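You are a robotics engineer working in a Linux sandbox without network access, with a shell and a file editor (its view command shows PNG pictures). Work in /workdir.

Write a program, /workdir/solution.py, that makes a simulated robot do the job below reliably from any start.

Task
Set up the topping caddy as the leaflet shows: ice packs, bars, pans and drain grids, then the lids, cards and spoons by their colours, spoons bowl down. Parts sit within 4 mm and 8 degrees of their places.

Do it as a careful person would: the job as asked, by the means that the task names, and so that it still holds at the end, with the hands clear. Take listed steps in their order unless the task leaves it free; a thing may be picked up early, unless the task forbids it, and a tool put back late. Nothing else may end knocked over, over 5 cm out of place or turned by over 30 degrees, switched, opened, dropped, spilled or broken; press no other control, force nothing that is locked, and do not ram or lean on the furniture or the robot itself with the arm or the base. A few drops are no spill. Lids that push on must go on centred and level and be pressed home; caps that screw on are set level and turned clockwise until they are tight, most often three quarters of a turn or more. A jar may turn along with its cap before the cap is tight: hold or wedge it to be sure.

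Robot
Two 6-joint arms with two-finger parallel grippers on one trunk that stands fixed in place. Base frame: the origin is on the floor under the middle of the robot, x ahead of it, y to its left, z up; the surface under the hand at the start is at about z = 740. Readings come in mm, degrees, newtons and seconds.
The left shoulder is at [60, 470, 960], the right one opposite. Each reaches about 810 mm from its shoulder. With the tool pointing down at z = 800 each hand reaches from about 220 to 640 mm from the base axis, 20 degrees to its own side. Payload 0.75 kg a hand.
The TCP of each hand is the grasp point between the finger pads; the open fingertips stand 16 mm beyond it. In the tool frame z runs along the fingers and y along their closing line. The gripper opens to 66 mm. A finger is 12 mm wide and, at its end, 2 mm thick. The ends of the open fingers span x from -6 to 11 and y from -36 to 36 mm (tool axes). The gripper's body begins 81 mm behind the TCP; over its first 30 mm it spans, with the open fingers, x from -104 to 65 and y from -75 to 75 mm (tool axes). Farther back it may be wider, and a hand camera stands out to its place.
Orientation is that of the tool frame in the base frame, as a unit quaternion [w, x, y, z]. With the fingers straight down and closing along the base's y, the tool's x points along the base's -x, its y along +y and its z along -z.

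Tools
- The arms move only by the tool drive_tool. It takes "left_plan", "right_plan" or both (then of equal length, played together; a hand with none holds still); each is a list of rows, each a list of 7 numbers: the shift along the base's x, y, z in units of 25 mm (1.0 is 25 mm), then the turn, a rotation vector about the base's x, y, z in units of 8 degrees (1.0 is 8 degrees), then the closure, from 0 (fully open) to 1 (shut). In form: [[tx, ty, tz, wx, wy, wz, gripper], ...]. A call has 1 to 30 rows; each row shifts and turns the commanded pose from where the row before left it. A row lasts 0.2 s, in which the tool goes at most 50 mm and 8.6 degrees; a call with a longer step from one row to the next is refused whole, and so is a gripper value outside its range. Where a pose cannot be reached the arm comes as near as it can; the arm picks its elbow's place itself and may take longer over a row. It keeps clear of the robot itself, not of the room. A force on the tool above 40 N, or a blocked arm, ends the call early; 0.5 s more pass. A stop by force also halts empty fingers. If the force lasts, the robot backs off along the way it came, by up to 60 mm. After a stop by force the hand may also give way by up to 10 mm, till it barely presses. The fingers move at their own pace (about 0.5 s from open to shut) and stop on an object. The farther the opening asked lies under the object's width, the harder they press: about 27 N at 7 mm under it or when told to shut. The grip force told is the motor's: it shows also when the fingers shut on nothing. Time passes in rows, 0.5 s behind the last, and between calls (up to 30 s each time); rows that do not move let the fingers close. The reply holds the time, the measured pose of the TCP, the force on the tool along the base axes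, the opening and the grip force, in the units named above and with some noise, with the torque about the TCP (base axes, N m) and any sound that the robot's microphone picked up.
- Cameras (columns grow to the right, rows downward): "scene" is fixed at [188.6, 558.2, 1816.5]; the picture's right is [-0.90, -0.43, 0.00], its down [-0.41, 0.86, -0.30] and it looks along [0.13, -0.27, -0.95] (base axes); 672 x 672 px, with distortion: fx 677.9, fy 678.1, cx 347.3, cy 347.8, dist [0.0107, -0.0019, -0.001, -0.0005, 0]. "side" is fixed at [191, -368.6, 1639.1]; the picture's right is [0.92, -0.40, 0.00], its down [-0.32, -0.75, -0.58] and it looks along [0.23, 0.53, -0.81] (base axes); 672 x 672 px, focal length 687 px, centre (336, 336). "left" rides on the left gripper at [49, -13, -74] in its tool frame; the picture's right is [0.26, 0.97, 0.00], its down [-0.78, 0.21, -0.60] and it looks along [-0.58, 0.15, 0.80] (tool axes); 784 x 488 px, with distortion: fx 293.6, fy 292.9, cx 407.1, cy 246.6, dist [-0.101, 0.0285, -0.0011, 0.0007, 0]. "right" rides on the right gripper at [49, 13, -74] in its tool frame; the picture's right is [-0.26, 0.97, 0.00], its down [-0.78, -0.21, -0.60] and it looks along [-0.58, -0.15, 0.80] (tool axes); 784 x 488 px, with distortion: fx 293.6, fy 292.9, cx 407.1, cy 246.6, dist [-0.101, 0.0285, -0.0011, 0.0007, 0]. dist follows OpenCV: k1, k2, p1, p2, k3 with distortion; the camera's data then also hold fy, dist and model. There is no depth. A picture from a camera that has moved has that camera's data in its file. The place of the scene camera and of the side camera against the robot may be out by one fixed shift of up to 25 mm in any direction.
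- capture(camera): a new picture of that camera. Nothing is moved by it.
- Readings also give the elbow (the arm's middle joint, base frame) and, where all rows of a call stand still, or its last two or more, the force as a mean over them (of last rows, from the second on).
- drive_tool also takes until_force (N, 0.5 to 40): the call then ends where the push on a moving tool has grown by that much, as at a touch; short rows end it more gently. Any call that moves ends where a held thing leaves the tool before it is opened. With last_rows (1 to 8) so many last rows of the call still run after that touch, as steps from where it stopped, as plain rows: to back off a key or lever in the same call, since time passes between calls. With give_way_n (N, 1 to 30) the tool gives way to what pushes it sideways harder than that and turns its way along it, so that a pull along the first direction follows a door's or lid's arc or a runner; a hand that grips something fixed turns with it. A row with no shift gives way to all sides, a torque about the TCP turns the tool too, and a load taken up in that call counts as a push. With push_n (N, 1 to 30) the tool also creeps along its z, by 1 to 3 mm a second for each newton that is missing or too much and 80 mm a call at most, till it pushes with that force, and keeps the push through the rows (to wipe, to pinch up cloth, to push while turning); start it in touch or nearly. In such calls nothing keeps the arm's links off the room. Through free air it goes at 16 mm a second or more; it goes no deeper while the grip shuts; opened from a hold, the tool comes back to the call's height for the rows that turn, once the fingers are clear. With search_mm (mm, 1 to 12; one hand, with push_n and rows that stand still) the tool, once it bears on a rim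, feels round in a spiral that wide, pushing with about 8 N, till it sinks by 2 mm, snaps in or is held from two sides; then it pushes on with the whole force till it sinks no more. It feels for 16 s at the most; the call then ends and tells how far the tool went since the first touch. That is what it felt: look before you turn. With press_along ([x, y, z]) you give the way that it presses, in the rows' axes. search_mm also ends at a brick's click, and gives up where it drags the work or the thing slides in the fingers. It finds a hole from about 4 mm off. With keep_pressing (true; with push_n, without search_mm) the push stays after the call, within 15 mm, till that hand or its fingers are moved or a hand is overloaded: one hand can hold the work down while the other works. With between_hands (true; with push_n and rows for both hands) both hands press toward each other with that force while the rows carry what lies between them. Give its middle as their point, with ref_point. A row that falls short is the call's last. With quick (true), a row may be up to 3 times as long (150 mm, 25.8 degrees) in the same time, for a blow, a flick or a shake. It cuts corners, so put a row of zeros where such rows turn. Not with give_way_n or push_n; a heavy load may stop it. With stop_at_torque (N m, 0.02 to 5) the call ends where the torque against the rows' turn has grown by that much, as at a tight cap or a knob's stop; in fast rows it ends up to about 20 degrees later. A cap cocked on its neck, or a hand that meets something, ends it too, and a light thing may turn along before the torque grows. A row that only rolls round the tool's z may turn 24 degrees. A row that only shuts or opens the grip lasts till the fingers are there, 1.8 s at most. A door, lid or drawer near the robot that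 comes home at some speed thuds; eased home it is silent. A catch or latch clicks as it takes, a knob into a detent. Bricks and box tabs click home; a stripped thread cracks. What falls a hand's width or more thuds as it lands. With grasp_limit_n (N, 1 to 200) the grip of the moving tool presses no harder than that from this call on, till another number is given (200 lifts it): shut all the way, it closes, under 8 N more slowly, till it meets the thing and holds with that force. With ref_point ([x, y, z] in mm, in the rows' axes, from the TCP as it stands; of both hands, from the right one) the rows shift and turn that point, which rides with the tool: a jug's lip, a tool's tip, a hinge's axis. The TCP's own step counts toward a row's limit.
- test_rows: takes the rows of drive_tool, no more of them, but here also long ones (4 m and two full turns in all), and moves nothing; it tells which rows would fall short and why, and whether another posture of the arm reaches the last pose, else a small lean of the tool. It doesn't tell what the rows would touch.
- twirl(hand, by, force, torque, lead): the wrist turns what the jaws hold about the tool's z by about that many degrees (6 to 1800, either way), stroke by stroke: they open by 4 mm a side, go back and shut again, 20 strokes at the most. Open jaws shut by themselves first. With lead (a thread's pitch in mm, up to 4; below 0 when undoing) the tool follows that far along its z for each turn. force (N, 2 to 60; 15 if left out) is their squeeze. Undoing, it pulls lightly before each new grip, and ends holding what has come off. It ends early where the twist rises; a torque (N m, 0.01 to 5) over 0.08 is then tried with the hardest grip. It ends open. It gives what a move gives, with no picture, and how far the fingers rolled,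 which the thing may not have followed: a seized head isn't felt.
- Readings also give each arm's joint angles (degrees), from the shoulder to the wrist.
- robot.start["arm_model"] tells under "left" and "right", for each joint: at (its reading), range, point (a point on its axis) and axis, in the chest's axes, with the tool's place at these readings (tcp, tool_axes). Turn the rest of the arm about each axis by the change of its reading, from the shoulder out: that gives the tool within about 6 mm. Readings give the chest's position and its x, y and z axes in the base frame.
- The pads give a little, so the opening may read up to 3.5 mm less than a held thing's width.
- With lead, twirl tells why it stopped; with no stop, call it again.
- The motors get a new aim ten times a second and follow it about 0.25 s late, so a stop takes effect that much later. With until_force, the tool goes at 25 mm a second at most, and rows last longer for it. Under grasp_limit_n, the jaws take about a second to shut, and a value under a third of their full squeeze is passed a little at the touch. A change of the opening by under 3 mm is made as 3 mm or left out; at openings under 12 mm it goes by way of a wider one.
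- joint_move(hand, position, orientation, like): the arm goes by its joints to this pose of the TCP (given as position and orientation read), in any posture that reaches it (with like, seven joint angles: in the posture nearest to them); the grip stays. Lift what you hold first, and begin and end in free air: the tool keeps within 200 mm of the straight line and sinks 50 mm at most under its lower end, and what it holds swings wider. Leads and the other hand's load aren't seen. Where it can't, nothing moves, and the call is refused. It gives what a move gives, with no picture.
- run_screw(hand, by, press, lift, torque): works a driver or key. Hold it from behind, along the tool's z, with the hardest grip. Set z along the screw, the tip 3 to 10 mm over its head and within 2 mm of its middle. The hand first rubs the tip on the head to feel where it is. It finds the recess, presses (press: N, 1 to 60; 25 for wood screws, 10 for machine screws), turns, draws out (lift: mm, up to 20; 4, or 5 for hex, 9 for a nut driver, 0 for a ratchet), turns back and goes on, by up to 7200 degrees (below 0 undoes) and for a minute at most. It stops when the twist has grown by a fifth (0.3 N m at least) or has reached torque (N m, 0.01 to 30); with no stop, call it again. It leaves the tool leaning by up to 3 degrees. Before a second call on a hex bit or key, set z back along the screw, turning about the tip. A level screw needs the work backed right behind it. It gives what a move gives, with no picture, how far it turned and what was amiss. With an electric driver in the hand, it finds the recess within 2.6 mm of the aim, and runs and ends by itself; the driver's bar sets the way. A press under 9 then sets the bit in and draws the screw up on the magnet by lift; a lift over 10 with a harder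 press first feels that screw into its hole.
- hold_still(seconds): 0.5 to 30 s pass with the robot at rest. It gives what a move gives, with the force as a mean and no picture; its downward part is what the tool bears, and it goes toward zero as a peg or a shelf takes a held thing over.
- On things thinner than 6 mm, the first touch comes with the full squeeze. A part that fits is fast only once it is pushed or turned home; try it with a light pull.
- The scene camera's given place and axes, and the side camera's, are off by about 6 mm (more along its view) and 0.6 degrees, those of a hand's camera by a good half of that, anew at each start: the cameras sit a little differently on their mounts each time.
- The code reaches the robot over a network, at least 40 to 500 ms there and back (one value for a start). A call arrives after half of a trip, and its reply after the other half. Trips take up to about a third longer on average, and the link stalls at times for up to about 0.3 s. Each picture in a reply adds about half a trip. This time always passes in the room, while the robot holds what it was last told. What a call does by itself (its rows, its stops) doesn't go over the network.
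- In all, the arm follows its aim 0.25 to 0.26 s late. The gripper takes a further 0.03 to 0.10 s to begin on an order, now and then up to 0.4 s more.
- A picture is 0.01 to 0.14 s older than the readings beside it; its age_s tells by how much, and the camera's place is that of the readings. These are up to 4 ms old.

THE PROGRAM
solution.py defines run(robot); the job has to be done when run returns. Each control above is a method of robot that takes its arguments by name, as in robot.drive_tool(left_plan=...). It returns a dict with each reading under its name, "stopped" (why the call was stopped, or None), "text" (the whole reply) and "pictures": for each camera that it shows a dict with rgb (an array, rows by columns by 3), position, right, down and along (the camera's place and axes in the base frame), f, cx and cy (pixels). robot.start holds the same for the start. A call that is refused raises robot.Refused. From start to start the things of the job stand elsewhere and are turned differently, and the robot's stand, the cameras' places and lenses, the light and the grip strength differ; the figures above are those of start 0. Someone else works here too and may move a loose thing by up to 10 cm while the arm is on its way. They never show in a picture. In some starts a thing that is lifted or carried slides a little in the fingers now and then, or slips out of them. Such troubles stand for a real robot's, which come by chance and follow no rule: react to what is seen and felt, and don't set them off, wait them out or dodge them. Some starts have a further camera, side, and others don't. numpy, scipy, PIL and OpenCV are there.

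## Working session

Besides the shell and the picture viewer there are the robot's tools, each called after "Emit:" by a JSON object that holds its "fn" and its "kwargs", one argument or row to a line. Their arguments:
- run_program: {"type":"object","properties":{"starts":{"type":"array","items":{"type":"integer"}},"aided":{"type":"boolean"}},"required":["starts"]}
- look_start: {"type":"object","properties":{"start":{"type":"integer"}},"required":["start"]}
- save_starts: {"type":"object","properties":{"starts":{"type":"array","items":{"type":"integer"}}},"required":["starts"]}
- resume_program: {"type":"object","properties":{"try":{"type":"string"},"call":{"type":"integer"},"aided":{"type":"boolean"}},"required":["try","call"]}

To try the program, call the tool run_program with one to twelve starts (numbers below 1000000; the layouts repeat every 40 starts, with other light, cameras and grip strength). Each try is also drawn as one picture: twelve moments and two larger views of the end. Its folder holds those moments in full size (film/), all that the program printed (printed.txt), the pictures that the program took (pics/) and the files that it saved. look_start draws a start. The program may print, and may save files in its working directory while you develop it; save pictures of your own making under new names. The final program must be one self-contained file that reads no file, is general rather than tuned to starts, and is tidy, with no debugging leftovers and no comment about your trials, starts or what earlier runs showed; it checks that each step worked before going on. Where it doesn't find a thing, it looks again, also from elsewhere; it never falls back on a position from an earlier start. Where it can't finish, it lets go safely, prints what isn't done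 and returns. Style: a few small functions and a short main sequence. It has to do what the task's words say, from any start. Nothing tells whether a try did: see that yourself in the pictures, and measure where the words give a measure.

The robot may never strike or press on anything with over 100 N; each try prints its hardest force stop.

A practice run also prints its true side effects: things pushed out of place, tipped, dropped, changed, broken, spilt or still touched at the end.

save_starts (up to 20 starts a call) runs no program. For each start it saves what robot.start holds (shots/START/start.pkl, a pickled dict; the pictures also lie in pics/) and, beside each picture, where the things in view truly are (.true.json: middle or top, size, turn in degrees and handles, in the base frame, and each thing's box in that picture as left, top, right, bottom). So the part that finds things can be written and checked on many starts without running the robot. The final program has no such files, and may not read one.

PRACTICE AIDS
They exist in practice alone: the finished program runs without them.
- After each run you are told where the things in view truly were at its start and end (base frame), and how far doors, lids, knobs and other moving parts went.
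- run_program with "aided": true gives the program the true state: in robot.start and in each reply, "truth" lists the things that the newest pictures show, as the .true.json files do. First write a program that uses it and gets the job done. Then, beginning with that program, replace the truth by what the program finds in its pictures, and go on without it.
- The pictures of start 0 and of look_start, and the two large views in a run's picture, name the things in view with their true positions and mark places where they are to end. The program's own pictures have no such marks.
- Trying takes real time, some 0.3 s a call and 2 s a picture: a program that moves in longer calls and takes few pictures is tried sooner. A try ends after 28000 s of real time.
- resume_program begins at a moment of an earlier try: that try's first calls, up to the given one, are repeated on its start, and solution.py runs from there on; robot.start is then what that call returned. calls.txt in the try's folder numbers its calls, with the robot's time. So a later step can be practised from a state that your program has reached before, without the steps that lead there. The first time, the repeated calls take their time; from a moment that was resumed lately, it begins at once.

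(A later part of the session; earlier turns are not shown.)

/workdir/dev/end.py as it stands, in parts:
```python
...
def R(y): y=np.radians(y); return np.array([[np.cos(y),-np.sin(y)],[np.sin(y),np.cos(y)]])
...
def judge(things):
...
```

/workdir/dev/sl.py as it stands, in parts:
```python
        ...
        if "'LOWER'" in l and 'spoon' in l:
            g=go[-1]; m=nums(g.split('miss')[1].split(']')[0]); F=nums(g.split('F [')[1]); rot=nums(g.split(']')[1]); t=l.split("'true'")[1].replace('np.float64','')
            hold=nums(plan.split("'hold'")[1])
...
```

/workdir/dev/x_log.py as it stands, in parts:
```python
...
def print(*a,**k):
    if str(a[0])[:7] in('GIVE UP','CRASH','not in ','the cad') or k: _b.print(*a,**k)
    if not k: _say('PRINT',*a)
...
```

```bash
cd /workdir; cat > dev/j40.py <<'E'
import numpy as np
from end import judge,R
import j39
D={
2122:"448 91 775 -166;499 95 762 -166;486 93 804 -166;403 74 762 14;413 74 804 -166;375 66 799 14;522 104 792 13;523 103 831 -166;501 196 772 14;545 30 814 -164;449 85 799 14;450 85 792 -167;450 85 831 -166;426 178 772 14;469 10 814 -166;524 103 799 14",
2127:"507 127 775 -83;508 177 762 97;510 166 804 -83;519 79 762 97;519 91 804 97;523 53 799 97;503 204 792 -81;505 203 831 -82;409 192 772 -83;580 211 815 -83;516 128 799 97;516 127 792 98;516 127 831 -83;418 116 772 -83;589 135 815 -84;504 204 799 -82",
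2134:"499 113 775 -89;506 165 762 92;507 75 804 -89;509 63 762 -88;506 151 804 -89;508 37 799 91;504 189 792 -88;506 189 831 -89;408 188 772 91;581 189 814 -89;506 113 799 91;508 113 792 91;507 113 831 -89;410 111 772 91;582 113 814 -88;506 189 799 -88",
2138:"441 112 775 -87;447 163 762 93;447 151 804 93;451 62 762 93;451 74 804 -87;453 36 799 93;443 185 792 -87;444 187 831 -87;349 183 772 93;521 192 814 -87;449 112 799 92;450 113 792 92;450 112 831 -88;352 107 772 93;523 115 815 -87;444 187 799 -87",
2140:"497 139 775 88;493 86 762 -92;488 101 804 -92;494 187 762 88;492 177 804 -92;492 214 799 87;488 60 792 -92;488 63 831 -92;584 61 772 -91;413 65 815 88;490 140 799 88;493 139 792 88;490 139 831 -92;585 137 772 88;413 141 814 88;489 62 799 -92",
2143:"468 188 775 -92;478 238 762 87;475 225 804 88;476 138 762 89;473 149 804 89;472 111 799 89;478 263 792 -91;478 263 831 -91;381 265 772 -91;552 260 814 -92;474 186 799 89;473 185 792 -91;475 186 831 -91;379 189 772 89;551 184 814 -92;477 263 799 -91",
2144:"418 212 775 -75;411 262 762 -75;414 251 804 105;439 165 762 -74;435 177 804 106;447 140 799 106;405 288 792 -75;406 288 831 -75;312 261 772 -74;478 306 814 -75;426 213 799 106;425 213 792 -74;425 214 831 -74;333 188 772 106;499 232 814 -75;405 289 799 -75",
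2146:"466 206 775 -97;479 254 762 81;478 243 804 82;465 155 762 -98;469 167 804 82;464 130 799 82;482 280 792 -99;482 281 831 -99;387 293 772 -97;558 269 814 -98;472 206 799 81;473 205 792 -99;473 205 831 -99;378 217 772 83;548 194 814 -99;481 281 799 -98",
2149:"475 211 775 -90;480 260 762 90;483 249 804 91;484 159 762 -90;483 173 804 179;482 136 799 90;480 284 792 -90;479 285 831 -90;385 286 772 91;556 286 815 -90;481 210 799 90;482 209 792 -90;482 209 831 -90;386 210 772 90;558 209 814 -90;479 286 799 -90",
2152:"473 181 775 -87;478 231 762 93;479 220 804 -87;485 132 762 93;483 144 804 -87;484 105 799 94;477 258 792 93;477 258 831 -86;380 253 772 -87;550 258 815 -87;481 180 799 93;481 180 792 -86;482 181 831 -86;384 177 772 93;556 185 814 -87;477 258 799 -87",
2153:"486 108 775 -102;504 154 762 78;500 144 804 -102;483 57 762 79;485 70 804 -102;478 31 799 78;509 180 792 -102;509 180 831 -102;414 200 772 78;581 164 815 -103;494 105 799 78;493 105 792 -102;493 105 831 -102;399 127 772 78;568 89 814 -101;509 180 799 -102",
2156:"508 221 775 -91;516 269 762 -91;515 259 804 89;515 171 762 -90;515 183 804 -91;514 145 799 89;516 297 792 -91;516 296 831 -91;420 298 772 -91;593 295 814 -91;516 222 799 89;518 222 792 -91;517 223 831 -91;420 221 772 -90;592 219 814 -91;516 297 799 -91"}
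print()
for s,t in D.items():
    rows=[list(map(float,r.split())) for r in t.split(';')]
    print(s,judge([(n,np.array(r[:3]),r[3]) for n,r in zip(j39.N,rows)]))
for s,t in {**j39.D,**D}.items():
    rows=np.array([list(map(float,r.split())) for r in t.split(';')]); c=rows[0]
    L=(rows[:,:2]-c[:2])@R(c[3])+(0,-7)
    print(s,'spoons',(L[9]-(-76,74.1)).round(1),(L[14]-(0,74.1)).round(1),'grids',(L[6]-(-76,0)).round(1),L[11].round(1),'ice',L[1].round(1),L[3].round(1),'cards',(L[8]-(-76,-96.1)).round(1),(L[13]-(0,-96.1)).round(1))
E
cd dev; python j40.py | tail -35 | sed 's/np.float64//g'
```

```text
2122 n 15  worst 3.7 mm (yellow topping)  turn 2 (yellow topping)  over3: [('yellow topping', (3.7), [])]
2127 n 15  worst 2.5 mm (green topping)  turn 2 (grid)  over3: []
2134 n 15  worst 2.7 mm (yellow topping)  turn 1 (ice)  over3: []
2138 n 15  worst 3.4 mm (grid)  turn 1 (topping pan)  over3: [('grid', (3.4), []), ('yellow topping', (3.0), [])]
2140 n 15  worst 5.8 mm (ice)  turn 1 (topping pan)  over3: [('ice', (5.8), []), ('ice', (3.2), []), ('grid', (3.4), []), ('grid', (3.0), []), ('green topping', (3.1), [])]
2143 n 15  worst 3.4 mm (grid)  turn 1 (ice)  over3: [('grid', (3.4), [])]
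2144 n 15  worst 2.9 mm (green topping)  turn 1 (ice)  over3: []
2146 n 15  worst 3.4 mm (yellow topping)  turn 2 (ice)  over3: [('yellow topping', (3.4), [])]
2149 n 15  worst 3.6 mm (yellow pan lid)  turn 89 (bar)  over3: [('grid', (3.6), []), ('yellow pan lid', (3.6), []), ('topping pan', (3.2), [])]
2152 n 15  worst 3.2 mm (yellow topping)  turn 1 (topping pan)  over3: [('yellow topping', (3.2), [])]
2153 n 15  worst 3.5 mm (green topping)  turn 1 (ice)  over3: [('green topping', (3.5), [])]
2156 n 15  worst 3.2 mm (grid)  turn 1 (ice)  over3: [('grid', (3.2), []), ('green topping', (3.0), [])]
2081 spoons [-2.   1.9] [-1.   1.9] grids [-1.  2.] [-2.  1.] ice [-49.   2.] [49.  1.] cards [0.  0.1] [ 0.  -0.9]
2086 spoons [-0.7  2.2] [0.8 2.6] grids [3.5 1.2] [-0.9 -0.1] ice [-51.   -2.2] [48.5 -0. ] cards [0.3 0.2] [0.8 0.5]
2091 spoons [-0.4  2.9] [2.2 1.8] grids [2.1 1. ] [-0.2 -0.9] ice [-50.6   1.5] [50.6 -0.2] cards [0.6 0.1] [-0.9 -0.7]
2093 spoons [2.7 1.5] [2.4 0.4] grids [0.9 1.1] [-0.9  2.4] ice [-50.4   1.5] [51.3  1.7] cards [-0.  -0.1] [-1.1  0.1]
2097 spoons [0.8 1.6] [1.2 2.1] grids [ 1.3 -0.7] [1.9 0.8] ice [-51.7   0.7] [50.7  2. ] cards [ 0.1 -0.2] [-0.4  0.6]
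2102 spoons [1.  2.9] [3.  0.9] grids [0. 2.] [0. 3.] ice [-50.   2.] [49. -0.] cards [1.  0.1] [1.  0.1]
2108 spoons [1.2 0.9] [1.3 1.9] grids [ 0.3 -0. ] [1.5 1.9] ice [-50.7  -0.3] [52.5  1.3] cards [ 1.2 -1.1] [ 1.3 -0.1]
2110 spoons [1.  1.9] [0.  1.9] grids [ 0. -1.] [0. 0.] ice [-52.   0.] [50. -0.] cards [1.  0.1] [1.  0.1]
2114 spoons [1.4 1.4] [1.9 1.8] grids [1.5 1. ] [0.9 2.2] ice [-48.2   0.2] [51.5  0.3] cards [ 1.4 -0.7] [-0.1 -0.6]
2119 spoons [1.1 3.7] [2.3 3. ] grids [2.4 0.4] [-0.3  1.1] ice [-49.5   0.3] [50.7 -1.4] cards [1.  0.3] [-0.7  0.8]
2122 spoons [-3.4  1.6] [-0.8  2.6] grids [ 1.1 -1.7] [-0.5 -0.7] ice [-50.5   1.5] [47.8 -1.4] cards [-0.8  0. ] [ 0.3 -0.6]
2127 spoons [1.5 1.6] [2.1 1.3] grids [-0.9 -1.6] [1.1 1.9] ice [-49.5   0.1] [49.1 -0.9] cards [-0.5 -0.2] [ 0.1 -0.6]
2134 spoons [1.4 2.2] [1.4 1.9] grids [ 0.1 -0.7] [0.2 2. ] ice [-51.9   0.9] [50.2  2.1] cards [-0.6 -0.6] [0.4 0.1]
2138 spoons [0.3 3. ] [1.3 0.9] grids [ 3.2 -1.2] [-0.5  2. ] ice [-50.6   1.7] [50.5  0.4] cards [0.3 0.9] [ 0.3 -0. ]
2140 spoons [-0.9  0.3] [-0.9  2.9] grids [-3.3 -0.8] [-0.1 -3. ] ice [-53.1  -4.9] [47.9 -2.3] cards [ 1.1 -0.6] [1.1 1.1]
2143 spoons [1.1 0.3] [1.1 2. ] grids [0.7 0.4] [ 2.8 -1.9] ice [-50.3   1.2] [49.7  2.7] cards [ 2.1 -0.5] [2.1 0.1]
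2144 spoons [0.7 1.2] [1.6 2.3] grids [-0.8  0.1] [0.8 0. ] ice [-50.1  -0.8] [50.8  1.1] cards [ 1.2 -0.6] [1.2 0.8]
2146 spoons [2.3 2.5] [1.9 1.8] grids [ 0.6 -0.1] [0.1 0.1] ice [-49.2   0.1] [50.7 -1.8] cards [-0.7  0.1] [-0.2  0.4]
2149 spoons [ 1.  -0.1] [2.  1.9] grids [ 3. -2.] [2. 0.] ice [-49.  -2.] [52.  2.] cards [ 1.  -0.9] [1.  0.1]
2152 spoons [ 3.1 -0.2] [0.3 2. ] grids [-0.7  1. ] [1.4 0.9] ice [-49.7   0.6] [49.6  2.4] cards [-0.8 -0. ] [-0.7  0. ]
2153 spoons [1.5 0.2] [1.5 3.1] grids [0.8 0.5] [1.5 0.5] ice [-48.7   1. ] [50.5  0.7] cards [ 1.  -0.5] [-0.5  0.1]
2156 spoons [0.5 2.6] [0.5 2.9] grids [-0.1 -0.3] [-1.2  3. ] ice [-48.1   0.2] [49.9  0.9] cards [ 0.5 -0.2] [1.5 1.1]
```

```bash
cd /workdir; sed -n 1,196p src/b_shapes.py; head -5 runs/040_start2140/calls.txt | cut -c1-200
```

```text
# ---------------------------------------------------------------- shapes

def box(x, y, z):
    """A box from three spans; a single number spans that far to both sides of zero."""
    return np.array([(-s, s) if np.isscalar(s) else sorted(s) for s in (x, y, z)], float).T


def corners(block):
    return np.array(list(itertools.product(*block.T)))


def line(start, end, step=3.0):
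    """Samples of a straight edge: rows of point and direction."""
    start, end = np.array(start, float), np.array(end, float)
    count = max(1, round(np.linalg.norm(end - start) / step))
    points = start + (np.arange(count)[:, None] + 0.5) / count * (end - start)
    return np.hstack([points, np.tile(unit(end - start), (count, 1))])


def rounded(x, y, z, radius, facets=5):
    """The corner points of a level rectangle with round corners."""
    points = []
    for quarter, (sx, sy) in enumerate([(1, 1), (-1, 1), (-1, -1), (1, -1)]):
        for angle in np.radians(90 * quarter + np.linspace(0, 90, facets)):
            points.append((sx * (x - radius) + radius * np.cos(angle),
                           sy * (y - radius) + radius * np.sin(angle), z))
    return np.array(points)


def ring(x, y, z, radius=0.0, step=3.0):
    points = rounded(x, y, z, radius, 4 if radius else 1)
    return np.vstack([line(a, b, step) for a, b in zip(points, np.roll(points, -1, 0))])


def walls(outer, inner, z, at=(0, 0)):
    """The four boxes between two rectangles, each given by its half sizes."""
    sides = [box((s * inner[0], s * outer[0]), outer[1], z) for s in (-1, 1)]
    sides += [box(outer[0], (s * inner[1], s * outer[1]), z) for s in (-1, 1)]
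    return [side + (*at, 0) for side in sides]


def creases(blocks, step):
    """Samples of the edges that the union of some boxes really has."""
    blocks, samples = np.array(blocks), []
    for block in blocks:
        for a, b in itertools.combinations(corners(block), 2):
            if np.count_nonzero(a - b) != 1 or np.linalg.norm(a - b) < 5:
                continue
            edge = line(a, b, step)
            u, v = 0.2 * np.eye(3)[a == b]
            around = edge[:, None, None, :3] + np.array([u + v, u - v, v - u, -u - v])[:, None]
            filled = ((around > blocks[:, 0]) & (around < blocks[:, 1])).all(3).any(2).sum(1)
            samples.append(edge[filled % 2 == 1])
    return np.vstack(samples)


@dataclass(eq=False)
class Shape:
    """A kind of thing as it lies flat: z up, y along it, the origin under its middle."""
    name: str
    blocks: list                # boxes that fill it roughly
    edges: np.ndarray = None    # grey things are known by their edges,
    hulls: list = None          # coloured things by the outline of their convex pieces
    marks: np.ndarray = None    # the level edges, or the points in and around it, to search for
    turns: tuple = (0, 180)     # the turns about z that leave it the same,
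    rolls: tuple = (0,)         # and those about y that leave its outline the same

    def __post_init__(self):
        self.blocks = np.array(self.blocks)
        self.bounds = np.array([self.blocks[:, 0].min(0), self.blocks[:, 1].max(0)])


def in_and_around(inside, around):
    return np.vstack([np.c_[inside, np.full(len(inside), 1 / len(inside))],
                      np.c_[around, np.full(len(around), -1 / len(around))]])


LANES = {"yellow": -76.0, "green": 0.0, "red": 76.0}    # along the caddy, as on the leaflet


def caddy_shape():
    blocks = [box(122, (-108, 94), (0, 12)), *walls((122, 67.7), (108.2, 53.6), (0, 58))]
    for side in (-1, 1):
        blocks += [box((side * 108.2, side * 122), 67.7, (58, 70)),
                   box(122, (side * 63.6, side * 67.7), (58, 70))]
        blocks += [box(x, (side * 53.6, side * 67.7), (58, 70))
                   for x in ((-122, -44.8), (-31.2, 31.2), (44.8, 122))]
        blocks += [box(1.9, 43.5, (12, 15)) + (side * x, 0, 0) for x in (20.8, 79.6)]
    for x in LANES.values():
        blocks += walls((17.5, 10.5), (13.5, 6.5), (10, 70), (x, 74.1))
        blocks += walls((29, 7.5), (26.2, 2.5), (10, 26), (x, -96.1))
    edges = creases(blocks, 7)
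    return Shape("caddy", blocks, edges, marks=edges[edges[:, 2] > 69.9], turns=(0,))


def tray_shape():
    blocks = [box(140, 165, (0, 4)), *walls((140, 165), (135, 160), (0, 12))]
    edges = [ring(138.5, 163.5, 11.7, 15, 8), ring(135, 160, 11.7, 12, 8), ring(135, 160, 4.2, 12, 8)]
    return Shape("tray", blocks, np.vstack(edges), marks=ring(140, 165, 10, 15, 16))


def rails_shape():
    """The strips in a tray that the spoons and bars lie on."""
    blocks = [box((20, 130), (y - 2.5, y + 2.5), (4, 10)) for y in (37.5, 107.5)]
    blocks += [box((62, 128), (y - 2.5, y + 2.5), (4, 10)) for y in (-45.5, -125.5)]
    return Shape("rails", blocks, creases(blocks, 4))


def smooth_box(block, radius, corner):
    """The corner points of a box with rounded edges."""
    (x, y, z), middle = (block[1] - block[0]) / 2, block.mean(0)
    levels = [(radius * (1 - np.cos(a)), z - radius * (1 - np.sin(a))) for a in np.radians([0, 30, 60, 90])]
    return middle + np.vstack([rounded(x - inset, y - inset, side * height, corner - inset)
                               for inset, height in levels for side in (-1, 1)])


def ice_shape():
    blocks = [box(25, 47.5, (0, 20))]
    marks = in_and_around(ring(21, 43, 14, 0, 12)[:, :3], ring(33, 55, 14, 0, 14)[:, :3])
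    return Shape("ice pack", blocks, hulls=[smooth_box(blocks[0], 4, 5.5)], marks=marks, rolls=(0, 180))


def bar_shape():
    blocks = [box(6, 62.5, (0, 12))]
    ends = creases(blocks, 0.8)
    edges = [ends[abs(ends[:, 4]) < 0.5], *(line((x, -60, z), (x, 60, z), 4) for x in (-6, 6) for z in (0, 12))]
    marks = [line((x, -60, 12), (x, 60, 12), 6) for x in (-6, 6)] + [line((-5, y, 12), (5, y, 12), 1) for y in (-62.5, 62.5)]
    return Shape("bar", blocks, np.vstack(edges), marks=np.vstack(marks), rolls=(0, 90, 180, 270))


def pan_shape():
    blocks = [box(29.5, 51, (0, 3)), *walls((29.5, 51), (27, 48.5), (0, 39)),
              *walls((35, 57.5), (27, 48.5), (36, 39)), *walls((35, 57.5), (32.3, 54.8), (36, 50))]
    edges = [ring(35, 57.5, 50, 9), ring(32.3, 54.8, 50, 6.5), ring(27, 48.5, 39, 7),
             ring(35, 57.5, 36, 9), ring(29.5, 51, 0, 7)]
    return Shape("pan", blocks, np.vstack(edges), marks=np.vstack(edges[:3])[::3])


def grid_shape():
    blocks = [box(12, 2.5, (9, 29)), box(24.5, 46, (6, 9)), *(box((side * 21.5, side * 24.5), 46, (0, 9)) for side in (-1, 1))]
    slots, underside = (np.vstack([line((-20, y + side, z), (20, y + side, z), 5)
                                   for y in 8.6 * np.arange(-4.5, 5) for side in (-1.25, 1.25)]) for z in (9, 6))
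    plate, tab, feet = ring(24.5, 46, 9), creases(blocks[:1], 3), [line((x, -46, 0), (x, 46, 0)) for x in (-24.5, 24.5)]
    return Shape("drain grid", blocks, np.vstack([plate, slots, tab[tab[:, 2] > 10], underside, *feet]),
                 marks=np.vstack([plate[::2], slots[::3]]))


def lid_shape():
    blocks = [box(31, 53.5, (0, 8)), box(35, 57.5, (8, 11)), box(6, 20, (11, 29))]
    hulls = [np.vstack([rounded(35, 57.5, z, 7.5) for z in (8, 11)]),
             np.vstack([rounded(31, 53.5, z, 6) for z in (0, 8)]), corners(blocks[2])]
    marks = in_and_around(ring(30, 52, 10, 0, 14)[:, :3], ring(41, 63, 10, 0, 16)[:, :3])
    return Shape("lid", blocks, hulls=hulls, marks=marks)


def card_shape():
    blocks = [box(25, 1.5, (0, 40))]
    inside = [(x, 0, z) for x in np.linspace(-22, 22, 7) for z in (19, 37)]
    around = [(x, 0, z) for x in (-31, 31) for z in (19, 37)] + [(x, 0, 52) for x in (-16, 0, 16)]
    around += [(x, 0, -14) for x in (-16, 0, 16)]
    return Shape("card", blocks, hulls=[corners(blocks[0])], marks=in_and_around(inside, around), rolls=(0, 180))


def spoon_shape():
    """The bowl lies at -y with its hollow up."""
    blocks = [box(6, (-30, 62.5), (2.5, 7.5)), box(12, (-62.5, -28), (0.5, 8.5))]
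    bowl = [(11.9 * size * np.cos(a), 17.4 * size * np.sin(a) - 45.1, z)
            for a in np.radians(np.arange(0, 360, 15)) for size, z in ((1, 8.3), (0.95, 4.5), (0.55, 0.5))]
    inside = [(0, y, 6) for y in range(-20, 60, 9)] + [(x, -46, 8) for x in (-8, -8, 8, 8)]
    around = [(x, y, 6) for x in (-12, 12) for y in range(-15, 60, 14)] + [(0, 69, 6), (0, -69, 6)]
    return Shape("spoon", blocks, hulls=[smooth_box(blocks[0], 1.5, 1.6), np.array(bowl)],
                 marks=in_and_around(inside, around), turns=(0,))


CADDY, TRAY, RAILS = caddy_shape(), tray_shape(), rails_shape()
ICE, BAR, PAN, GRID = ice_shape(), bar_shape(), pan_shape(), grid_shape()
LID, CARD, SPOON = lid_shape(), card_shape(), spoon_shape()
HOLDER = Shape("card holder", [box(20, (side * 2, side * 7.5), (0, 14)) for side in (-1, 1)])


@dataclass(eq=False)
class Thing:
    shape: Shape
    colour: str = None
    place: np.ndarray = None    # None while it is held or lost
    near: np.ndarray = None     # the point where it was last known to be
    lost_at: np.ndarray = None  # its pose, while it is not seen there any more
    setbacks: int = 0           # how often a step with it has gone wrong

    def __str__(self):
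        return f"{self.colour or ''} {self.shape.name}".strip()


# One finger in tool axes, with y counted from its pad.
1 4.3 s drive_tool
2 4.7 s capture
3 11.3 s drive_tool
4 11.7 s capture
5 17.8 s drive_tool
```

View /workdir/runs/040_start2140/film.png

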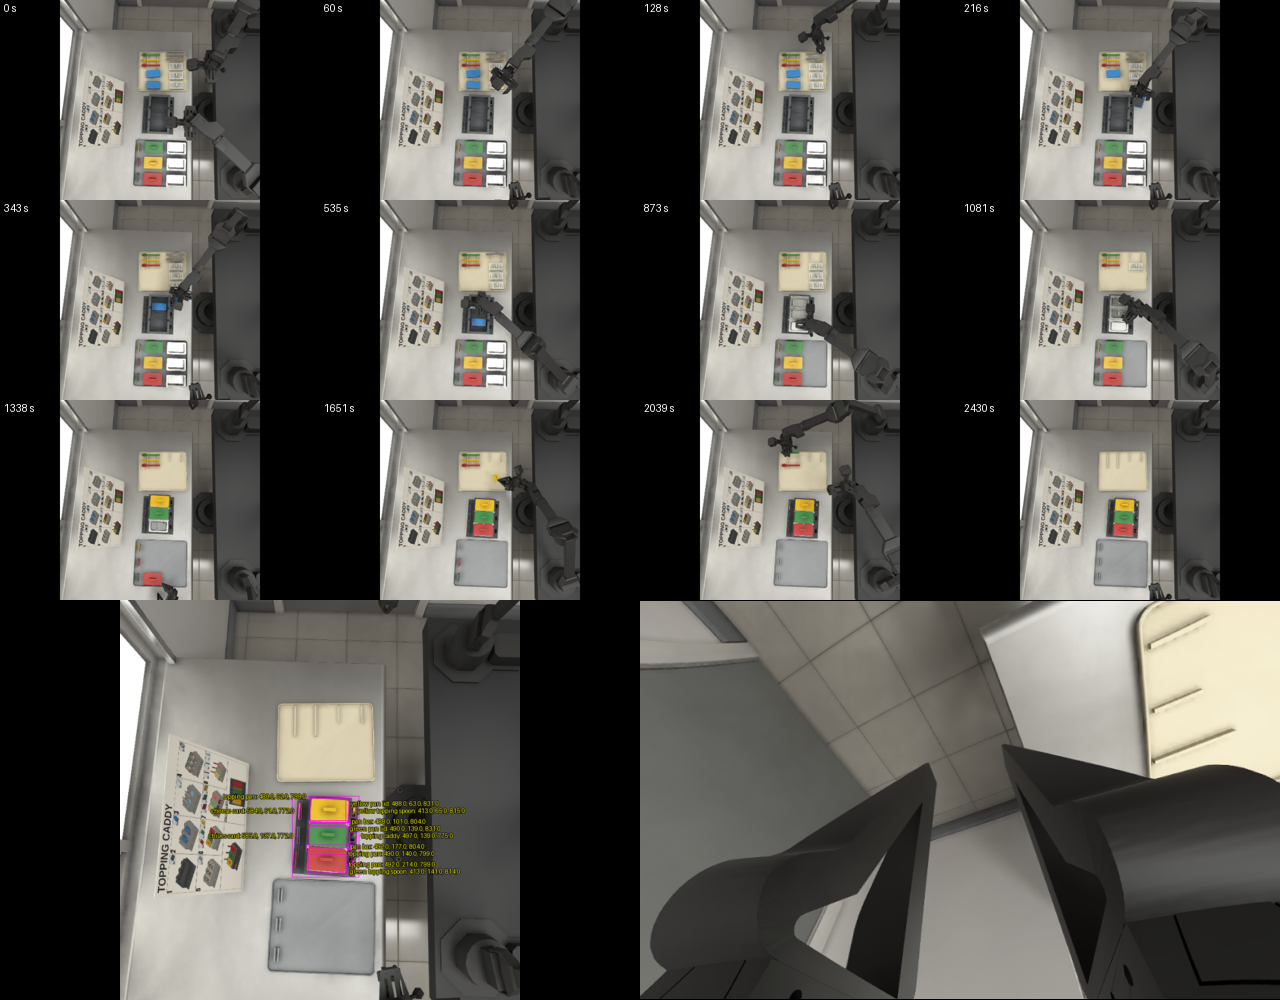

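```bash
cd /workdir; cat src/f_plan.py; grep -h -o '"name": "pan bar"[^}]*' shots/*/*scene*.true.json shots/*/pics/*scene*.true.json 2>/dev/null | head -2
```

```text
# ---------------------------------------------------------------- grasps and places

@dataclass(eq=False)
class Grasp:
    held: np.ndarray            # the tool in the thing's axes once the jaws have squared it up
    width: float
    cost: float = 0.0
    tools: np.ndarray = None    # the tool, more or less askew, as the fingers shut
    skews: np.ndarray = None    # what each of these costs

    @property
    def opening(self):
        return min(self.width + 11, FULL_GAP)


def grasps(pinches, width, shifts=(0,), most_lean=40, rolls=(0,), twists=(0,), cost=0, blind=0):
    """Ways to pinch a thing. A pinch has z along the fingers and y along their closing line.

    Shifts go toward the camera's side, so that it sees the thing's end; the first is the best.
    Blind is the cost of a lean that hides the thing behind the fingers.
    """
    skews = list(itertools.product(rolls, twists))
    turns = np.array([turned(z=twist) @ turned(x=roll) for roll, twist in skews])
    found, costs = [], (np.array(skews) ** 2).sum(1) / 50
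    for pinch, flip, shift, lean in itertools.product(pinches, (0, 180), shifts, range(-most_lean, most_lean + 1, 5)):
        middle, tip = pinch @ turned(z=flip) @ pose((shift, 0, 0)), turned(y=lean) @ invert(PAD)
        price = cost + (lean / 25) ** 2 + abs(shift - shifts[0]) / 15 + blind * (lean > 5)
        found.append(Grasp(middle @ tip, width, price, middle @ turns @ tip, costs))
    return found


def across_x(*point, swing=0):
    return pose(point, (0, 0, 90)) @ DOWN @ turned(y=swing)


def across_y(*point, swing=0):
    return pose(point) @ DOWN @ turned(y=swing)


SOME, BOTH = (0, -6, 6, -12, 12), (-1, 1)
SPOON_END, CARD_FACES = pose((0, 46, 5), (90, 0, 0)), [across_x(0, 0, 20, swing=s * 90) for s in BOTH]
GRASPS = {    # those with a cost are for things that have fallen over
    ICE: grasps([across_x(0, 0, 12)], 50, (6, -12, 22, -30, 34), 45, SOME, (0, -10, 10, -20, 20))
    + grasps([pose((s * 15, 0, 10), (0, s * 90, 0)) @ across_x(0, 0, 0) for s in BOTH], 20, cost=3),
    BAR: grasps([across_x(0, 0, 8.5)], 12, (18, 5, 30, 42, 54), 40, SOME),
    PAN: grasps([across_y(0, s * 56.15, 47.3) for s in BOTH], 2.7, (0,), 45, SOME)
    + grasps([across_x(s * 33.65, 0, 47.3) for s in BOTH], 2.7, (0, -25, 25), 55, cost=2)
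    + grasps([across_x(0, 0, 14, swing=180)], 59, cost=3),
    GRID: grasps([across_y(0, 0, 19)], 5, (0,), 50, SOME, (0, -10, 10))
    + grasps([across_x(0, 0, 4.5, swing=swing) for swing in (0, 180)], 49, (0, -25, 25), cost=3),
    LID: grasps([across_x(0, 0, 21)], 12, (11, 0, -11), 50, SOME)
    + grasps([across_y(0, 0, 21)], 40, most_lean=50, cost=3)
    + grasps([across_x(0, 0, 1.5, swing=180)], 62, (0, -25, 25), 15, cost=3),
    CARD: grasps([across_y(0, 0, 30)], 3, (0, -15, 15), 55, (*SOME, -18, 18))
    + grasps([across_y(0, 0, 6, swing=180), *(across_y(s * 19, 0, 9, swing=s * 90) for s in BOTH)], 3, most_lean=55, cost=3)
    + grasps([face @ pose((0, 0, -2.8)) for face in CARD_FACES], 50, (-8, 8), 60, cost=3)
    + grasps([face @ pose((0, 0, -4.4)) for face in CARD_FACES], 50, (-8, 8), 60, cost=5)
    + grasps([face @ pose((0, 0, -3.4), (0, 0, 90)) for face in CARD_FACES], 40, (-12, 12), 60, cost=5),
    SPOON: grasps([across_x(0, -5, 6.5), across_x(0, -5, 3, swing=180)], 12, (0, -15, 15), 35, SOME)
    + grasps([SPOON_END], 5, most_lean=65, cost=0.2, blind=1)
    + grasps([SPOON_END @ turned(z=90)], 12, most_lean=65, blind=1)}
HANDLES = {    # to slide them by
    CADDY: grasps([across_x(lane, 79, 65) for lane in LANES.values()], 35, most_lean=25, rolls=SOME),
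    TRAY: grasps([across_y(0, s * 162.5, 11) for s in BOTH], 5, most_lean=15)}


@dataclass(eq=False)
class Goal:
    """Where a thing is let go of. It gets there down a way of some depth."""
    place: np.ndarray
    depth: float = 5.0
    way: np.ndarray = field(default_factory=UP.copy)
    cost: float = 0.0
    press: float = 1.5    # how far beyond it the hand aims
    lead: np.ndarray = 0  # toward the corner that goes in first


HOVER = 22    # how far above the way in a load is looked at
CARD_WAYS = ((0, 9, 0), (6, 9, 0), (12, 0, 8), (17, 0, 10))    # lean, tilt, and how far up it then stays


def card_goal(place, depth, lean, tilt, high):
    """A card that leans in its slot, or is tilted so that it goes in by one corner. Let go, it drops level."""
    leaning, side = place @ pose((0, 0, 8 + high / 2), (lean, 0, 0)) @ pose((0, 0, high / 2 - 8)), np.sign(tilt)
    tilted = leaning @ pose((24 * side, 0, 0), (0, tilt, 0)) @ pose((-25 * side, 0, 0))
    return Goal(tilted, depth - high, leaning[:3, 2], abs(lean) / 4, lead=side * place[:3, 0])


def spoon_seat(foot, lean):
    """A spoon in its sheath, with its foot some way out from the middle and leaning outward."""
    return pose((0, 74.1 + foot, 12), (-lean, 0, 0)) @ pose((0, 0, 62.5), (90, 0, 0)) @ pose((0, 0, -4.5))


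@dataclass(eq=False)
class Slot:
    """A place in the caddy, and the thing that has been chosen for it."""
    shape: Shape
    lane: float
    seat: np.ndarray
    depth: float
    colour: str = None
    pan: "Slot" = None      # the slot of the pan that it goes in or on
    thing: Thing = None
    checked: bool = False   # whether it has been looked at since it was filled,
    done: bool = False      # and found well

    def place(self, table):
        return table.caddy.place @ pose((self.lane, 0, 0)) @ self.seat

    def error(self, table):
        """How far the middle of the thing is from its place, and how it is turned."""
        middle, place = pose(self.shape.bounds.mean(0)), self.place(table)
        return min((offset(place @ middle, self.thing.place @ turned(z=turn) @ middle) for turn in self.shape.turns),
                   key=lambda error: abs(error[5]))

    def goals(self, table):
        """The ways in. A lid or a grid comes in where its pan is.

        A spoon stays upright if the back of its bowl bears on the sheath.
        """
        place = self.place(table)
        x, y, *_, yaw = self.pan.error(table) if self.pan else (0, -5.5 * (self.shape is SPOON), 0)
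        way = table.caddy.place[:3, :3] @ unit(np.array([x, y, self.depth]))
        if self.shape is SPOON:
            return [Goal(place @ invert(self.seat) @ spoon_seat(-y, -2.7), self.depth, way, press=2)]
        if self.shape is not CARD:
            return [Goal(place @ turned(z=turn + yaw), self.depth, way) for turn in self.shape.turns]
        ways = {(a * lean, b * tilt, high) for lean, tilt, high in CARD_WAYS for a in BOTH for b in BOTH}
        return [card_goal(place @ turned(z=turn), self.depth, *way) for turn in self.shape.turns for way in ways]


def all_slots():
    """The places that the leaflet shows, in the order of its steps."""
    pans = [Slot(PAN, lane, pose((0, 0, 34)), 36) for lane in LANES.values()]
    return [*(Slot(ICE, lane, pose((0, 0, 12)), 58, "blue") for lane in (-50, 50)),
            *(Slot(BAR, lane, pose((0, 0, 58)), 12) for lane in (-38, 38)),
            *pans,
            *(Slot(GRID, pan.lane, pose((0, 0, 37)), 36, None, pan) for pan in pans),
            *(Slot(LID, pan.lane, pose((0, 0, 76)), 8, colour, pan) for colour, pan in zip(LANES, pans)),
            *(Slot(CARD, lane, pose((0, -96.1, 12)), 14, colour) for colour, lane in LANES.items()),
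            *(Slot(SPOON, lane, spoon_seat(1, 0), 58, colour) for colour, lane in LANES.items())]


def resting_places(table, thing):
    """Poses where a thing would lie level and firm, clear of all that stands higher."""
    relief, half = table.relief(0, thing), thing.shape.bounds[1, :2]
    highest, firm = cv2.dilate(relief, np.ones((9, 9), np.uint8)), cv2.erode(relief, np.ones((4, 4), np.uint8))
    floor, area = level_grid(np.c_[-half, half + 1], 0, 3).reshape(-1, 3), table.extent
    angles = np.radians(np.arange(0, 360, 45))
    sides, places = (floor[:, :2] / half) @ [np.cos(angles), np.sin(angles)] > 0.45, []
    for yaw, middles in itertools.product(range(0, 180, 15), level_grid(area - ((0, 60), (0, 0)), 0, 10)):
        points = middles[:, None] + carry(turned(z=yaw), floor)
        top = heights_at(highest, points).max(1)
        rests = ((heights_at(firm, points) > top[:, None] - 1.2) @ sides).all(1) & (points[..., 0] > area[0, 0]).all(1)
        places += [pose((x, y, z), (0, 0, yaw + turn)) for (x, y, _), z in zip(middles[rests], top[rests])
                   for turn in (0, 180) if z < TABLE + 90]
    return np.array(places).reshape(-1, 4, 4)


# ---------------------------------------------------------------- planning

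@dataclass(eq=False)
class Offer:
    """An arm with a grasp, what it costs so far, and where it is to be used."""
    cost: float
    arm: Arm = None
    grasp: Grasp = None
    tool: np.ndarray = None     # the tool in the thing's axes as the fingers shut
    goal: Goal = None
    step: str = "seat"          # what is done at the goal
    taker: "Offer" = None


def cheapest(offers):
    return min(offers, key=lambda offer: offer.cost, default=Offer(np.inf))


def possible(offers):
    return sorted((offer for offer in offers if np.isfinite(offer.cost)), key=lambda offer: offer.cost)


def tool_costs(relief, arm, tools, opening, lift):
    """What tool poses cost an arm that must also rise by lift and back away from them."""
    costs = strain(arm.joints_for(np.array([tools, raised(tools, lift), backed(tools, 55)]))).max(0)
    reached = np.isfinite(costs)
    if reached.any():
        shut = both_fingers(FINGER_POINTS, max(opening - 11, 0))
        room = clearance(relief, tools[reached], np.vstack([hand_points(opening), *shut]))
        costs[reached] += np.where(room < -1.5, np.inf, 2.5 * np.exp(-np.maximum(room, -2) / 2.5))
    return costs


def ways_to_take(table, arms, thing):
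    """The grasps that reach a thing. After setbacks, others than the best get their turn."""
    relief, offers = table.relief(0, thing), []
    for arm, grasp in itertools.product(arms, (GRASPS | HANDLES)[thing.shape]):
        costs = tool_costs(relief, arm, thing.place @ grasp.tools, grasp.opening, 20) + grasp.skews
        whim = RANDOM.uniform(0, thing.setbacks)
        offers.append(Offer(costs.min() + grasp.cost + whim, arm, grasp, grasp.tools[costs.argmin()]))
    return possible(offers)


def grips(arms, shape):
    """All the ways to hold a kind of thing."""
    return possible(Offer(grasp.cost, arm, grasp, grasp.held) for arm in arms for grasp in GRASPS[shape])


def ways_to_seat(table, slot, offers):
    goals, relief, seated = slot.goals(table), table.relief(0, slot.thing), []
    places, prices = np.array([goal.place for goal in goals]), [goal.cost for goal in goals]
    rim = carry(table.caddy.place, CADDY.marks[::4, :3])
    for offer in offers:
        tools = places @ offer.grasp.held
        costs = tool_costs(relief, offer.arm, tools, offer.grasp.opening, slot.depth + 10) + prices
        costs += 25 * (slot.shape is CARD and offer.grasp.width > 10)    # held by its edges, it seldom goes in
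        for reached in np.flatnonzero(np.isfinite(costs)):
            costs[reached] += 2.5 * np.exp(-offer.arm.sees(raised(tools[reached], slot.depth + HOVER), rim).mean() / 0.08)
        seated.append(replace(offer, cost=offer.cost + costs.min(), goal=goals[costs.argmin()]))
    return possible(seated)


def relay(table, thing, givers, takers):
    """The best way to put a thing down where a hand that can seat it may take it."""
    if thing.shape in (CARD, SPOON) or not takers:
        return Offer(np.inf)
    places, relief = resting_places(table, thing), table.relief(0, thing)
    near = [np.min([np.linalg.norm(places[:, :2, 3] - offer.arm.shoulder[:2], axis=1) for offer in offers], 0)
            for offers in (givers, takers)]
    places = places[np.maximum(*near) < 720]
    places = places[RANDOM.permutation(len(places))[:500]]
    if not len(places):
        return Offer(np.inf)
    give, take = (np.array([offer.cost + tool_costs(relief, offer.arm, places @ offer.grasp.held, offer.grasp.opening, 20)
                            for offer in offers[:150]]) for offers in (givers, takers))
    costs = 3 + give.min(0) + take.min(0) + 3 * (places[:, 2, 3] > TRAY_FLOOR + 2)
    costs += np.maximum(410 - places[:, 0, 3], 0) / 30    # away from the table's edge
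    best = costs.argmin()
    return replace(givers[give[:, best].argmin()], cost=costs[best], goal=Goal(places[best]), step="put down")


def hands_apart(first, second):
    """How near two grippers come to each other on one thing."""
    a, b = (carry(grasp.held, hand_points(grasp.opening)) for grasp in (first, second))
    return cdist(a, b).min()


@functools.cache
def held_out(arm):
    """Tool poses between the two arms that are easy for one of them, and their costs."""
    turns = np.array([turned(z=yaw) @ turned(y=-lean) @ turned(z=spin) @ DOWN
                      for yaw in range(0, 360, 20) for lean in range(10, 111, 20) for spin in range(0, 360, 20)])
    tools = np.vstack([pose((x, y, TABLE + z)) @ turns
                       for x in (390, 440, 490) for y in (-130, -40, 50) for z in (100, 150, 210)])
    costs = strain(arm.joints_for(np.array([tools, backed(tools, 70)]))).max(0) + (tools[:, 2, 3] - TABLE) / 100
    return tools[costs < 4], costs[costs < 4]


def apart(giver, taker):
    """How far to its own side each hand waits before they meet."""
    return 70 * unit(giver.shoulder - taker.shoulder)


def meeting(relief, thing, giver, taker):
    """Where one hand can best hold out a thing for the other."""
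    tools, costs = held_out(giver.arm)
    places = tools @ invert(giver.grasp.held)
    tools = places @ taker.grasp.held
    costs = costs + strain(taker.arm.joints_for(np.array([tools, backed(tools, 70)]))).max(0)
    costs += RANDOM.uniform(0, thing.setbacks, len(costs))
    order = np.argsort(costs)[:300]
    costs, places = costs[order], places[order]
    for offer, other in ((giver, taker), (taker, giver)):
        hand = carry(offer.grasp.held, np.vstack([hand_points(FULL_GAP)[::3], BODY_POINTS[::3] - 70 * UP]))
        points = np.vstack([outline_points(corners(thing.shape.bounds), 25), hand])
        room = clearance(relief, np.array([places, pose(apart(offer.arm, other.arm)) @ places]), points).min(0)
        costs[room < 22] = np.inf
    return replace(giver, cost=costs.min(), goal=Goal(places[costs.argmin()]), step="hand over", taker=taker)


def passing(table, thing, givers, takers):
    """The best way to pass a thing from one hand to the other in the air."""
    relief, offers = table.relief(15, thing), []
    pairs = [(giver, taker) for giver in givers[:40] for taker in takers[:150] if giver.arm is not taker.arm]
    for giver, taker in sorted(pairs, key=lambda pair: pair[0].cost + pair[1].cost)[:1500]:
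        cost, room = 4 + giver.cost + taker.cost, hands_apart(giver.grasp, taker.grasp)
        if len(offers) == 80 or cost + 2.5 > cheapest(offers).cost:
            break
        if room > 12:
            offers.append(meeting(relief, thing, giver, taker))
            offers[-1].cost += cost + 40 / room
    return cheapest(offers)


def plan(table, arms, slot, givers):
    """The best next step toward its slot for a thing that a hand holds, or may take."""
    best = cheapest(ways_to_seat(table, slot, givers))
    if best.cost > 6 and givers:
        takers = ways_to_seat(table, slot, grips(arms, slot.shape))
        best = cheapest([best, relay(table, slot.thing, givers, takers), passing(table, slot.thing, givers, takers)])
        if best.cost > 24:    # it may go to the other hand and come back
            between = [replace(grip, cost=grip.cost + 8) for grip in grips(arms, slot.shape) if any(
                grip.arm is not taker.arm and hands_apart(grip.grasp, taker.grasp) > 13 for taker in takers[:4])]
            best = cheapest([best, passing(table, slot.thing, givers, between)])
    return best
"name": "pan bar", "centre": [362.0, -138.0, 756.0], "size": [12.0, 125.0, 12.0], "yaw": -90.0, "tilt": 0, "foot_top_z": [750.0, 762.0], "box": [389, 130, 455, 165]
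"name": "pan bar", "centre": [362.0, -174.0, 756.0], "size": [12.0, 125.0, 12.0], "yaw": -90.0, "tilt": 0, "foot_top_z": [750.0, 762.0], "box": [396, 115, 463, 149]
```

```bash
cd /workdir; sed -n 1,120p src/e_table.py; grep -n "def inspect" -B2 -A22 src/g_find.py; grep -n "def seek_caddy" -A22 src/g_find.py;  grep -n "def sight_caddy" -A22 src/g_find.py; ls runs/040_start2140/pics | grep png | sort -n | tr '\n' ' ' | cut -c1-1500
```

```text
# ---------------------------------------------------------------- what stands on the table

MAP_CORNER, MAP_SIZE = np.array([0, -800]), (1700, 1000)
STAND_FRONT, STAND_TOP = 195, 835    # the robot's own stand
PAD = pose((2.6, 0, 11))    # the middle of the pads, in tool axes


def outline_points(vertices, step):
    """Points along all the lines between some vertices."""
    lines = [line(a, b, step)[:, :3] for a, b in itertools.combinations(vertices, 2)]
    return np.vstack([vertices, *lines])


FINGER_POINTS = np.vstack([outline_points(FINGER_PIECES[0], 12), *FINGER_PIECES[1:]])
BODY_POINTS = np.array([(x, y, -81) for x in np.linspace(-104, 65, 9) for y in np.linspace(-75, 75, 9)
                        if abs(x) < 45 or abs(y) < 40]
                       + [(x, y, z) for x in (35, 65) for y in (-30, 0, 30) for z in (-66, -111)]
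                       + [(-104, y, -150) for y in (-40, 0, 40)]
                       + [(x, y, -HAND) for x in (-30, 30) for y in (-30, 30)])


def hand_points(gap, load=None):
    """Points on a gripper and on what it holds, in tool axes."""
    points = [*both_fingers(FINGER_POINTS, gap), BODY_POINTS]
    if load:
        points.append(carry(load.place, outline_points(corners(load.shape.bounds), 15)))
    return np.vstack(points)


def heights_at(relief, points):
    cells = np.clip(np.rint(points[..., :2] - MAP_CORNER), 0, (MAP_SIZE[1] - 1, MAP_SIZE[0] - 1)).astype(int)
    return relief[cells[..., 1], cells[..., 0]]


def clearance(relief, tools, points):
    """How far above the relief points stay that ride on a tool, or on each of many."""
    points = points @ np.swapaxes(tools[..., :3, :3], -1, -2) + tools[..., None, :3, 3]
    return (points[..., 2] - heights_at(relief, points)).min(-1)


def levelled(place, height):
    return pose((*place[:2, 3], height), (0, 0, yaw_of(place)))


def overlap(a, b):
    """The share of the smaller thing's footprint that lies on the other's."""
    def footprint(thing):
        return cv2.convexHull(carry(thing.place, corners(thing.shape.bounds))[:, :2].astype(np.float32))
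    a, b = footprint(a), footprint(b)
    return cv2.intersectConvexConvex(a, b)[0] / min(cv2.contourArea(a), cv2.contourArea(b))


class Table:
    """The things whose places are known."""

    def __init__(self):
        self.caddy = Thing(CADDY)
        self.things = [self.caddy]
        self.extent = None    # what the trays and the caddy span at first: rows x and y
        self.draws = []       # how far the caddy went each time that a hand was to slide it

    def placed(self, *but):
        return [thing for thing in self.things if thing.place is not None and thing not in but]

    def of_kind(self, shape, colour=None):
        return [thing for thing in self.things if thing.shape is shape and thing.colour == colour]

    def contents(self, base):
        """What is in the caddy or a tray, or on it."""
        def is_inside(thing):
            middle = carry(invert(base.place) @ thing.place, thing.shape.bounds.mean(0))
            return ((base.shape.bounds[0] < middle) & (middle < base.shape.bounds[1]))[:2].all()
        return [thing for thing in self.placed(base) if is_inside(thing)]

    def move(self, base, place):
        """Takes a new pose for the caddy or a tray, and all that is in it."""
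        change = place @ invert(base.place)
        for thing in self.contents(base):
            thing.place = change @ thing.place
        base.place = place

    def take_extent(self):
        points = np.vstack([carry(thing.place, corners(thing.shape.bounds))
                            for thing in self.placed() if thing.shape in (TRAY, CADDY)])
        self.extent = np.array([points.min(0), points.max(0)]).T[:2]

    def relief(self, margin=0, *but):
        """The height of the highest thing within a margin of each square mm."""
        relief = np.full(MAP_SIZE, TABLE, np.float32)
        places = [(thing, thing.lost_at if thing.place is None else thing.place) for thing in self.things if thing not in but]
        blocks = [carry(place, corners(block)) for thing, place in places if place is not None for block in thing.shape.blocks]
        for block in sorted(blocks, key=lambda block: block[:, 2].max()):
            hull = cv2.convexHull(np.rint(16 * (block[:, :2] - MAP_CORNER)).astype(np.int32))
            cv2.fillConvexPoly(relief, hull, float(block[:, 2].max()), shift=4)
        if self.of_kind(TRAY):    # the leaflet leans back behind the middle of the table
            x, y = (corner + np.arange(size) for corner, size in zip(MAP_CORNER, MAP_SIZE[::-1]))
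            farthest = max(carry(thing.place, corners(thing.shape.bounds))[:, 0].max() for thing in self.placed())
            foot = max(farthest, self.extent[0, 1]) + 25 + 150 * (abs(y - self.extent[1].mean()) > 290)
            np.maximum(relief, TABLE + 2.5 * (np.float32(x) - np.float32(foot)[:, None]), out=relief)
        else:
            np.maximum(relief, TABLE + 90, out=relief)
        relief[:, :STAND_FRONT - MAP_CORNER[0]] = STAND_TOP
        return cv2.dilate(relief, np.ones((2 * margin + 1,) * 2, np.uint8)) if margin else relief


def route(table, arm, goal):
    """Joints that lead up, across and down to a posture, clear of all that is known. A load is kept low."""
    relief = np.maximum(table.relief(15), TABLE + (30 if arm.load else 40))
    points, ends = hand_points(max(arm.gap, arm.opening), arm.load), (arm.tool(), arm.tool(goal))
    levels = min(tool[2, 3] for tool in ends) + np.arange(0, 300, 15)
    up, down = (np.array([arm.nearest_joints(raised(tool, max(level - tool[2, 3], 0))) for level in levels]) for tool in ends)
    columns = np.linspace(up, down, 3 + int(abs(up - down)[:8].max() / 3))
    clear = np.array([clearance(relief, np.array([arm.tool(joints) for joints in column]), points) > 20 for column in columns])
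    lowest, index = np.where(clear.any(1), clear.argmax(1), len(levels) - 1), np.arange(len(columns))
    chosen = (lowest - bool(arm.load) * abs(index[:, None] - index)).max(1)
    return np.vstack([up[:chosen[0]], columns[index, chosen], down[:chosen[-1]][::-1], goal])


303-
304-
305:def inspect(table, arm, thing):
306-    """Measures how a thing sits in the caddy: from where the camera is, and from another side."""
307-    views = []
308-    for _ in range(2):
309-        view, before = look_again(table, arm, thing, views) if views else arm.look(), table.caddy.place
310-        if not sight_caddy(table, arm, view) and views:
311-            make_sure_of_caddy(table, arm)
312-        views = [old.seen_from(table.caddy.place @ invert(before) @ old.place) for old in views] + [view]
313-    measure(table, arm, thing, views)
314-    return views
315-
316-
317-def nearest_arm(arms, point):
318-    return min(arms, key=lambda arm: np.linalg.norm(arm.shoulder - point))
319-
320-
321-def clear_way(table, arms, working):
322-    for arm in arms:
323-        if arm is not working:
324-            park(table, arm)
325-
326-
327-# ---------------------------------------------------------------- seeking what has fallen or been moved
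280:def seek_caddy(table, arm):
281-    """Looks for the caddy from farther away."""
282-    for way in CADDY_VIEWS[arm.side]:
283-        view = look_toward(table, arm, carry(table.caddy.place, (0, 0, 35)), 320, *way[1:])
284-        found = spot_caddy(table, arm, view, 130)
285-        if found.support > 0.55:
286-            return levelled(found.place, TABLE)
287-    raise Trouble("the caddy is not to be found")
288-
289-
290-def make_sure_of_caddy(table, arm):
291-    place, points = seek_caddy(table, arm), corners(CADDY.bounds)
292-    if np.linalg.norm(carry(place, points) - carry(table.caddy.place, points), axis=1).max() > 7:
293-        table.move(table.caddy, place)
294-        raise Trouble("the caddy has been moved")
295-
296-
297-def sight_tray(table, arm, tray):
298-    """Corrects a tray's place by new views from both sides."""
299-    views = [look_toward(table, arm, tray.place[:3, 3] - (60, 0, 0), 260, 5, 15 * side, 20 * side) for side in BOTH]
300-    found = fit(tray, views, tray.place, (3, 3, 1, 0.3, 0.3, 1), table.placed(tray))
301-    if found.support > 0.5:
302-        table.move(tray, levelled(found.place, TABLE))
271:def sight_caddy(table, arm, view):
272-    """Corrects the caddy's place to where a view has it. Tells whether it may be there."""
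273-    others = table.placed(table.caddy) + carried(arm)
274-    found = fit(table.caddy, [view], levelled(table.caddy.place, TABLE), (2.5, 2.5, 1, 0.3, 0.3, 1), others)
275-    if found.support > 0.5 and found.count > 40:
276-        table.move(table.caddy, found.place)
277-    return found.support > 0.5 or found.count <= 40
278-
279-
280-def seek_caddy(table, arm):
281-    """Looks for the caddy from farther away."""
282-    for way in CADDY_VIEWS[arm.side]:
283-        view = look_toward(table, arm, carry(table.caddy.place, (0, 0, 35)), 320, *way[1:])
284-        found = spot_caddy(table, arm, view, 130)
285-        if found.support > 0.55:
286-            return levelled(found.place, TABLE)
287-    raise Trouble("the caddy is not to be found")
288-
289-
290-def make_sure_of_caddy(table, arm):
291-    place, points = seek_caddy(table, arm), corners(CADDY.bounds)
292-    if np.linalg.norm(carry(place, points) - carry(table.caddy.place, points), axis=1).max() > 7:
293-        table.move(table.caddy, place)
000_left.png 000_right.png 000_scene.png 000_side.png 002_left.png 005_right.png 008_left.png 011_left.png 014_left.png 018_left.png 021_left.png 026_right.png 029_right.png 032_right.png 035_right.png 039_left.png 042_left.png 044_left.png 047_left.png 049_left.png 052_left.png 056_right.png 058_right.png 061_right.png 063_right.png 066_right.png 068_right.png 073_right.png 075_right.png 083_right.png 086_right.png 093_right.png 101_left.png 103_left.png 112_left.png 115_left.png 126_left.png 130_left.png 133_left.png 137_right.png 139_right.png 148_right.png 150_right.png 157_right.png 164_left.png 166_left.png 174_left.png 176_left.png 187_left.png 191_left.png 194_left.png 197_right.png 199_right.png 207_right.png 209_right.png 221_left.png 224_left.png 231_left.png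 233_left.png 235_left.png 245_left.png 247_left.png 251_right.png 253_right.png 260_right.png 263_right.png 275_left.png 277_left.png 284_left.png 286_left.png 296_left.png 298_left.png 300_left.png 302_left.png 310_left.png 312_left.png 324_left.png 327_left.png 330_left.png 332_left.png 339_left.png 343_left.png 354_left.png 356_left.png 358_left.png 361_left.png 368_left.png 370_left.png 373_left.png 375_left.png 387_left.png 389_left.png 392_left.png 394_left.png 401_left.png 404_left.png 415_left.png 417_left.png 420_right.png 423_right.png 430_right.png 432_right.png 444_left.png 446_left.png 454_left.png 456_left.png 467_left.png 470_left.png 473_right.png 475_right.png 482_right.png 484_right.png 496_l
```

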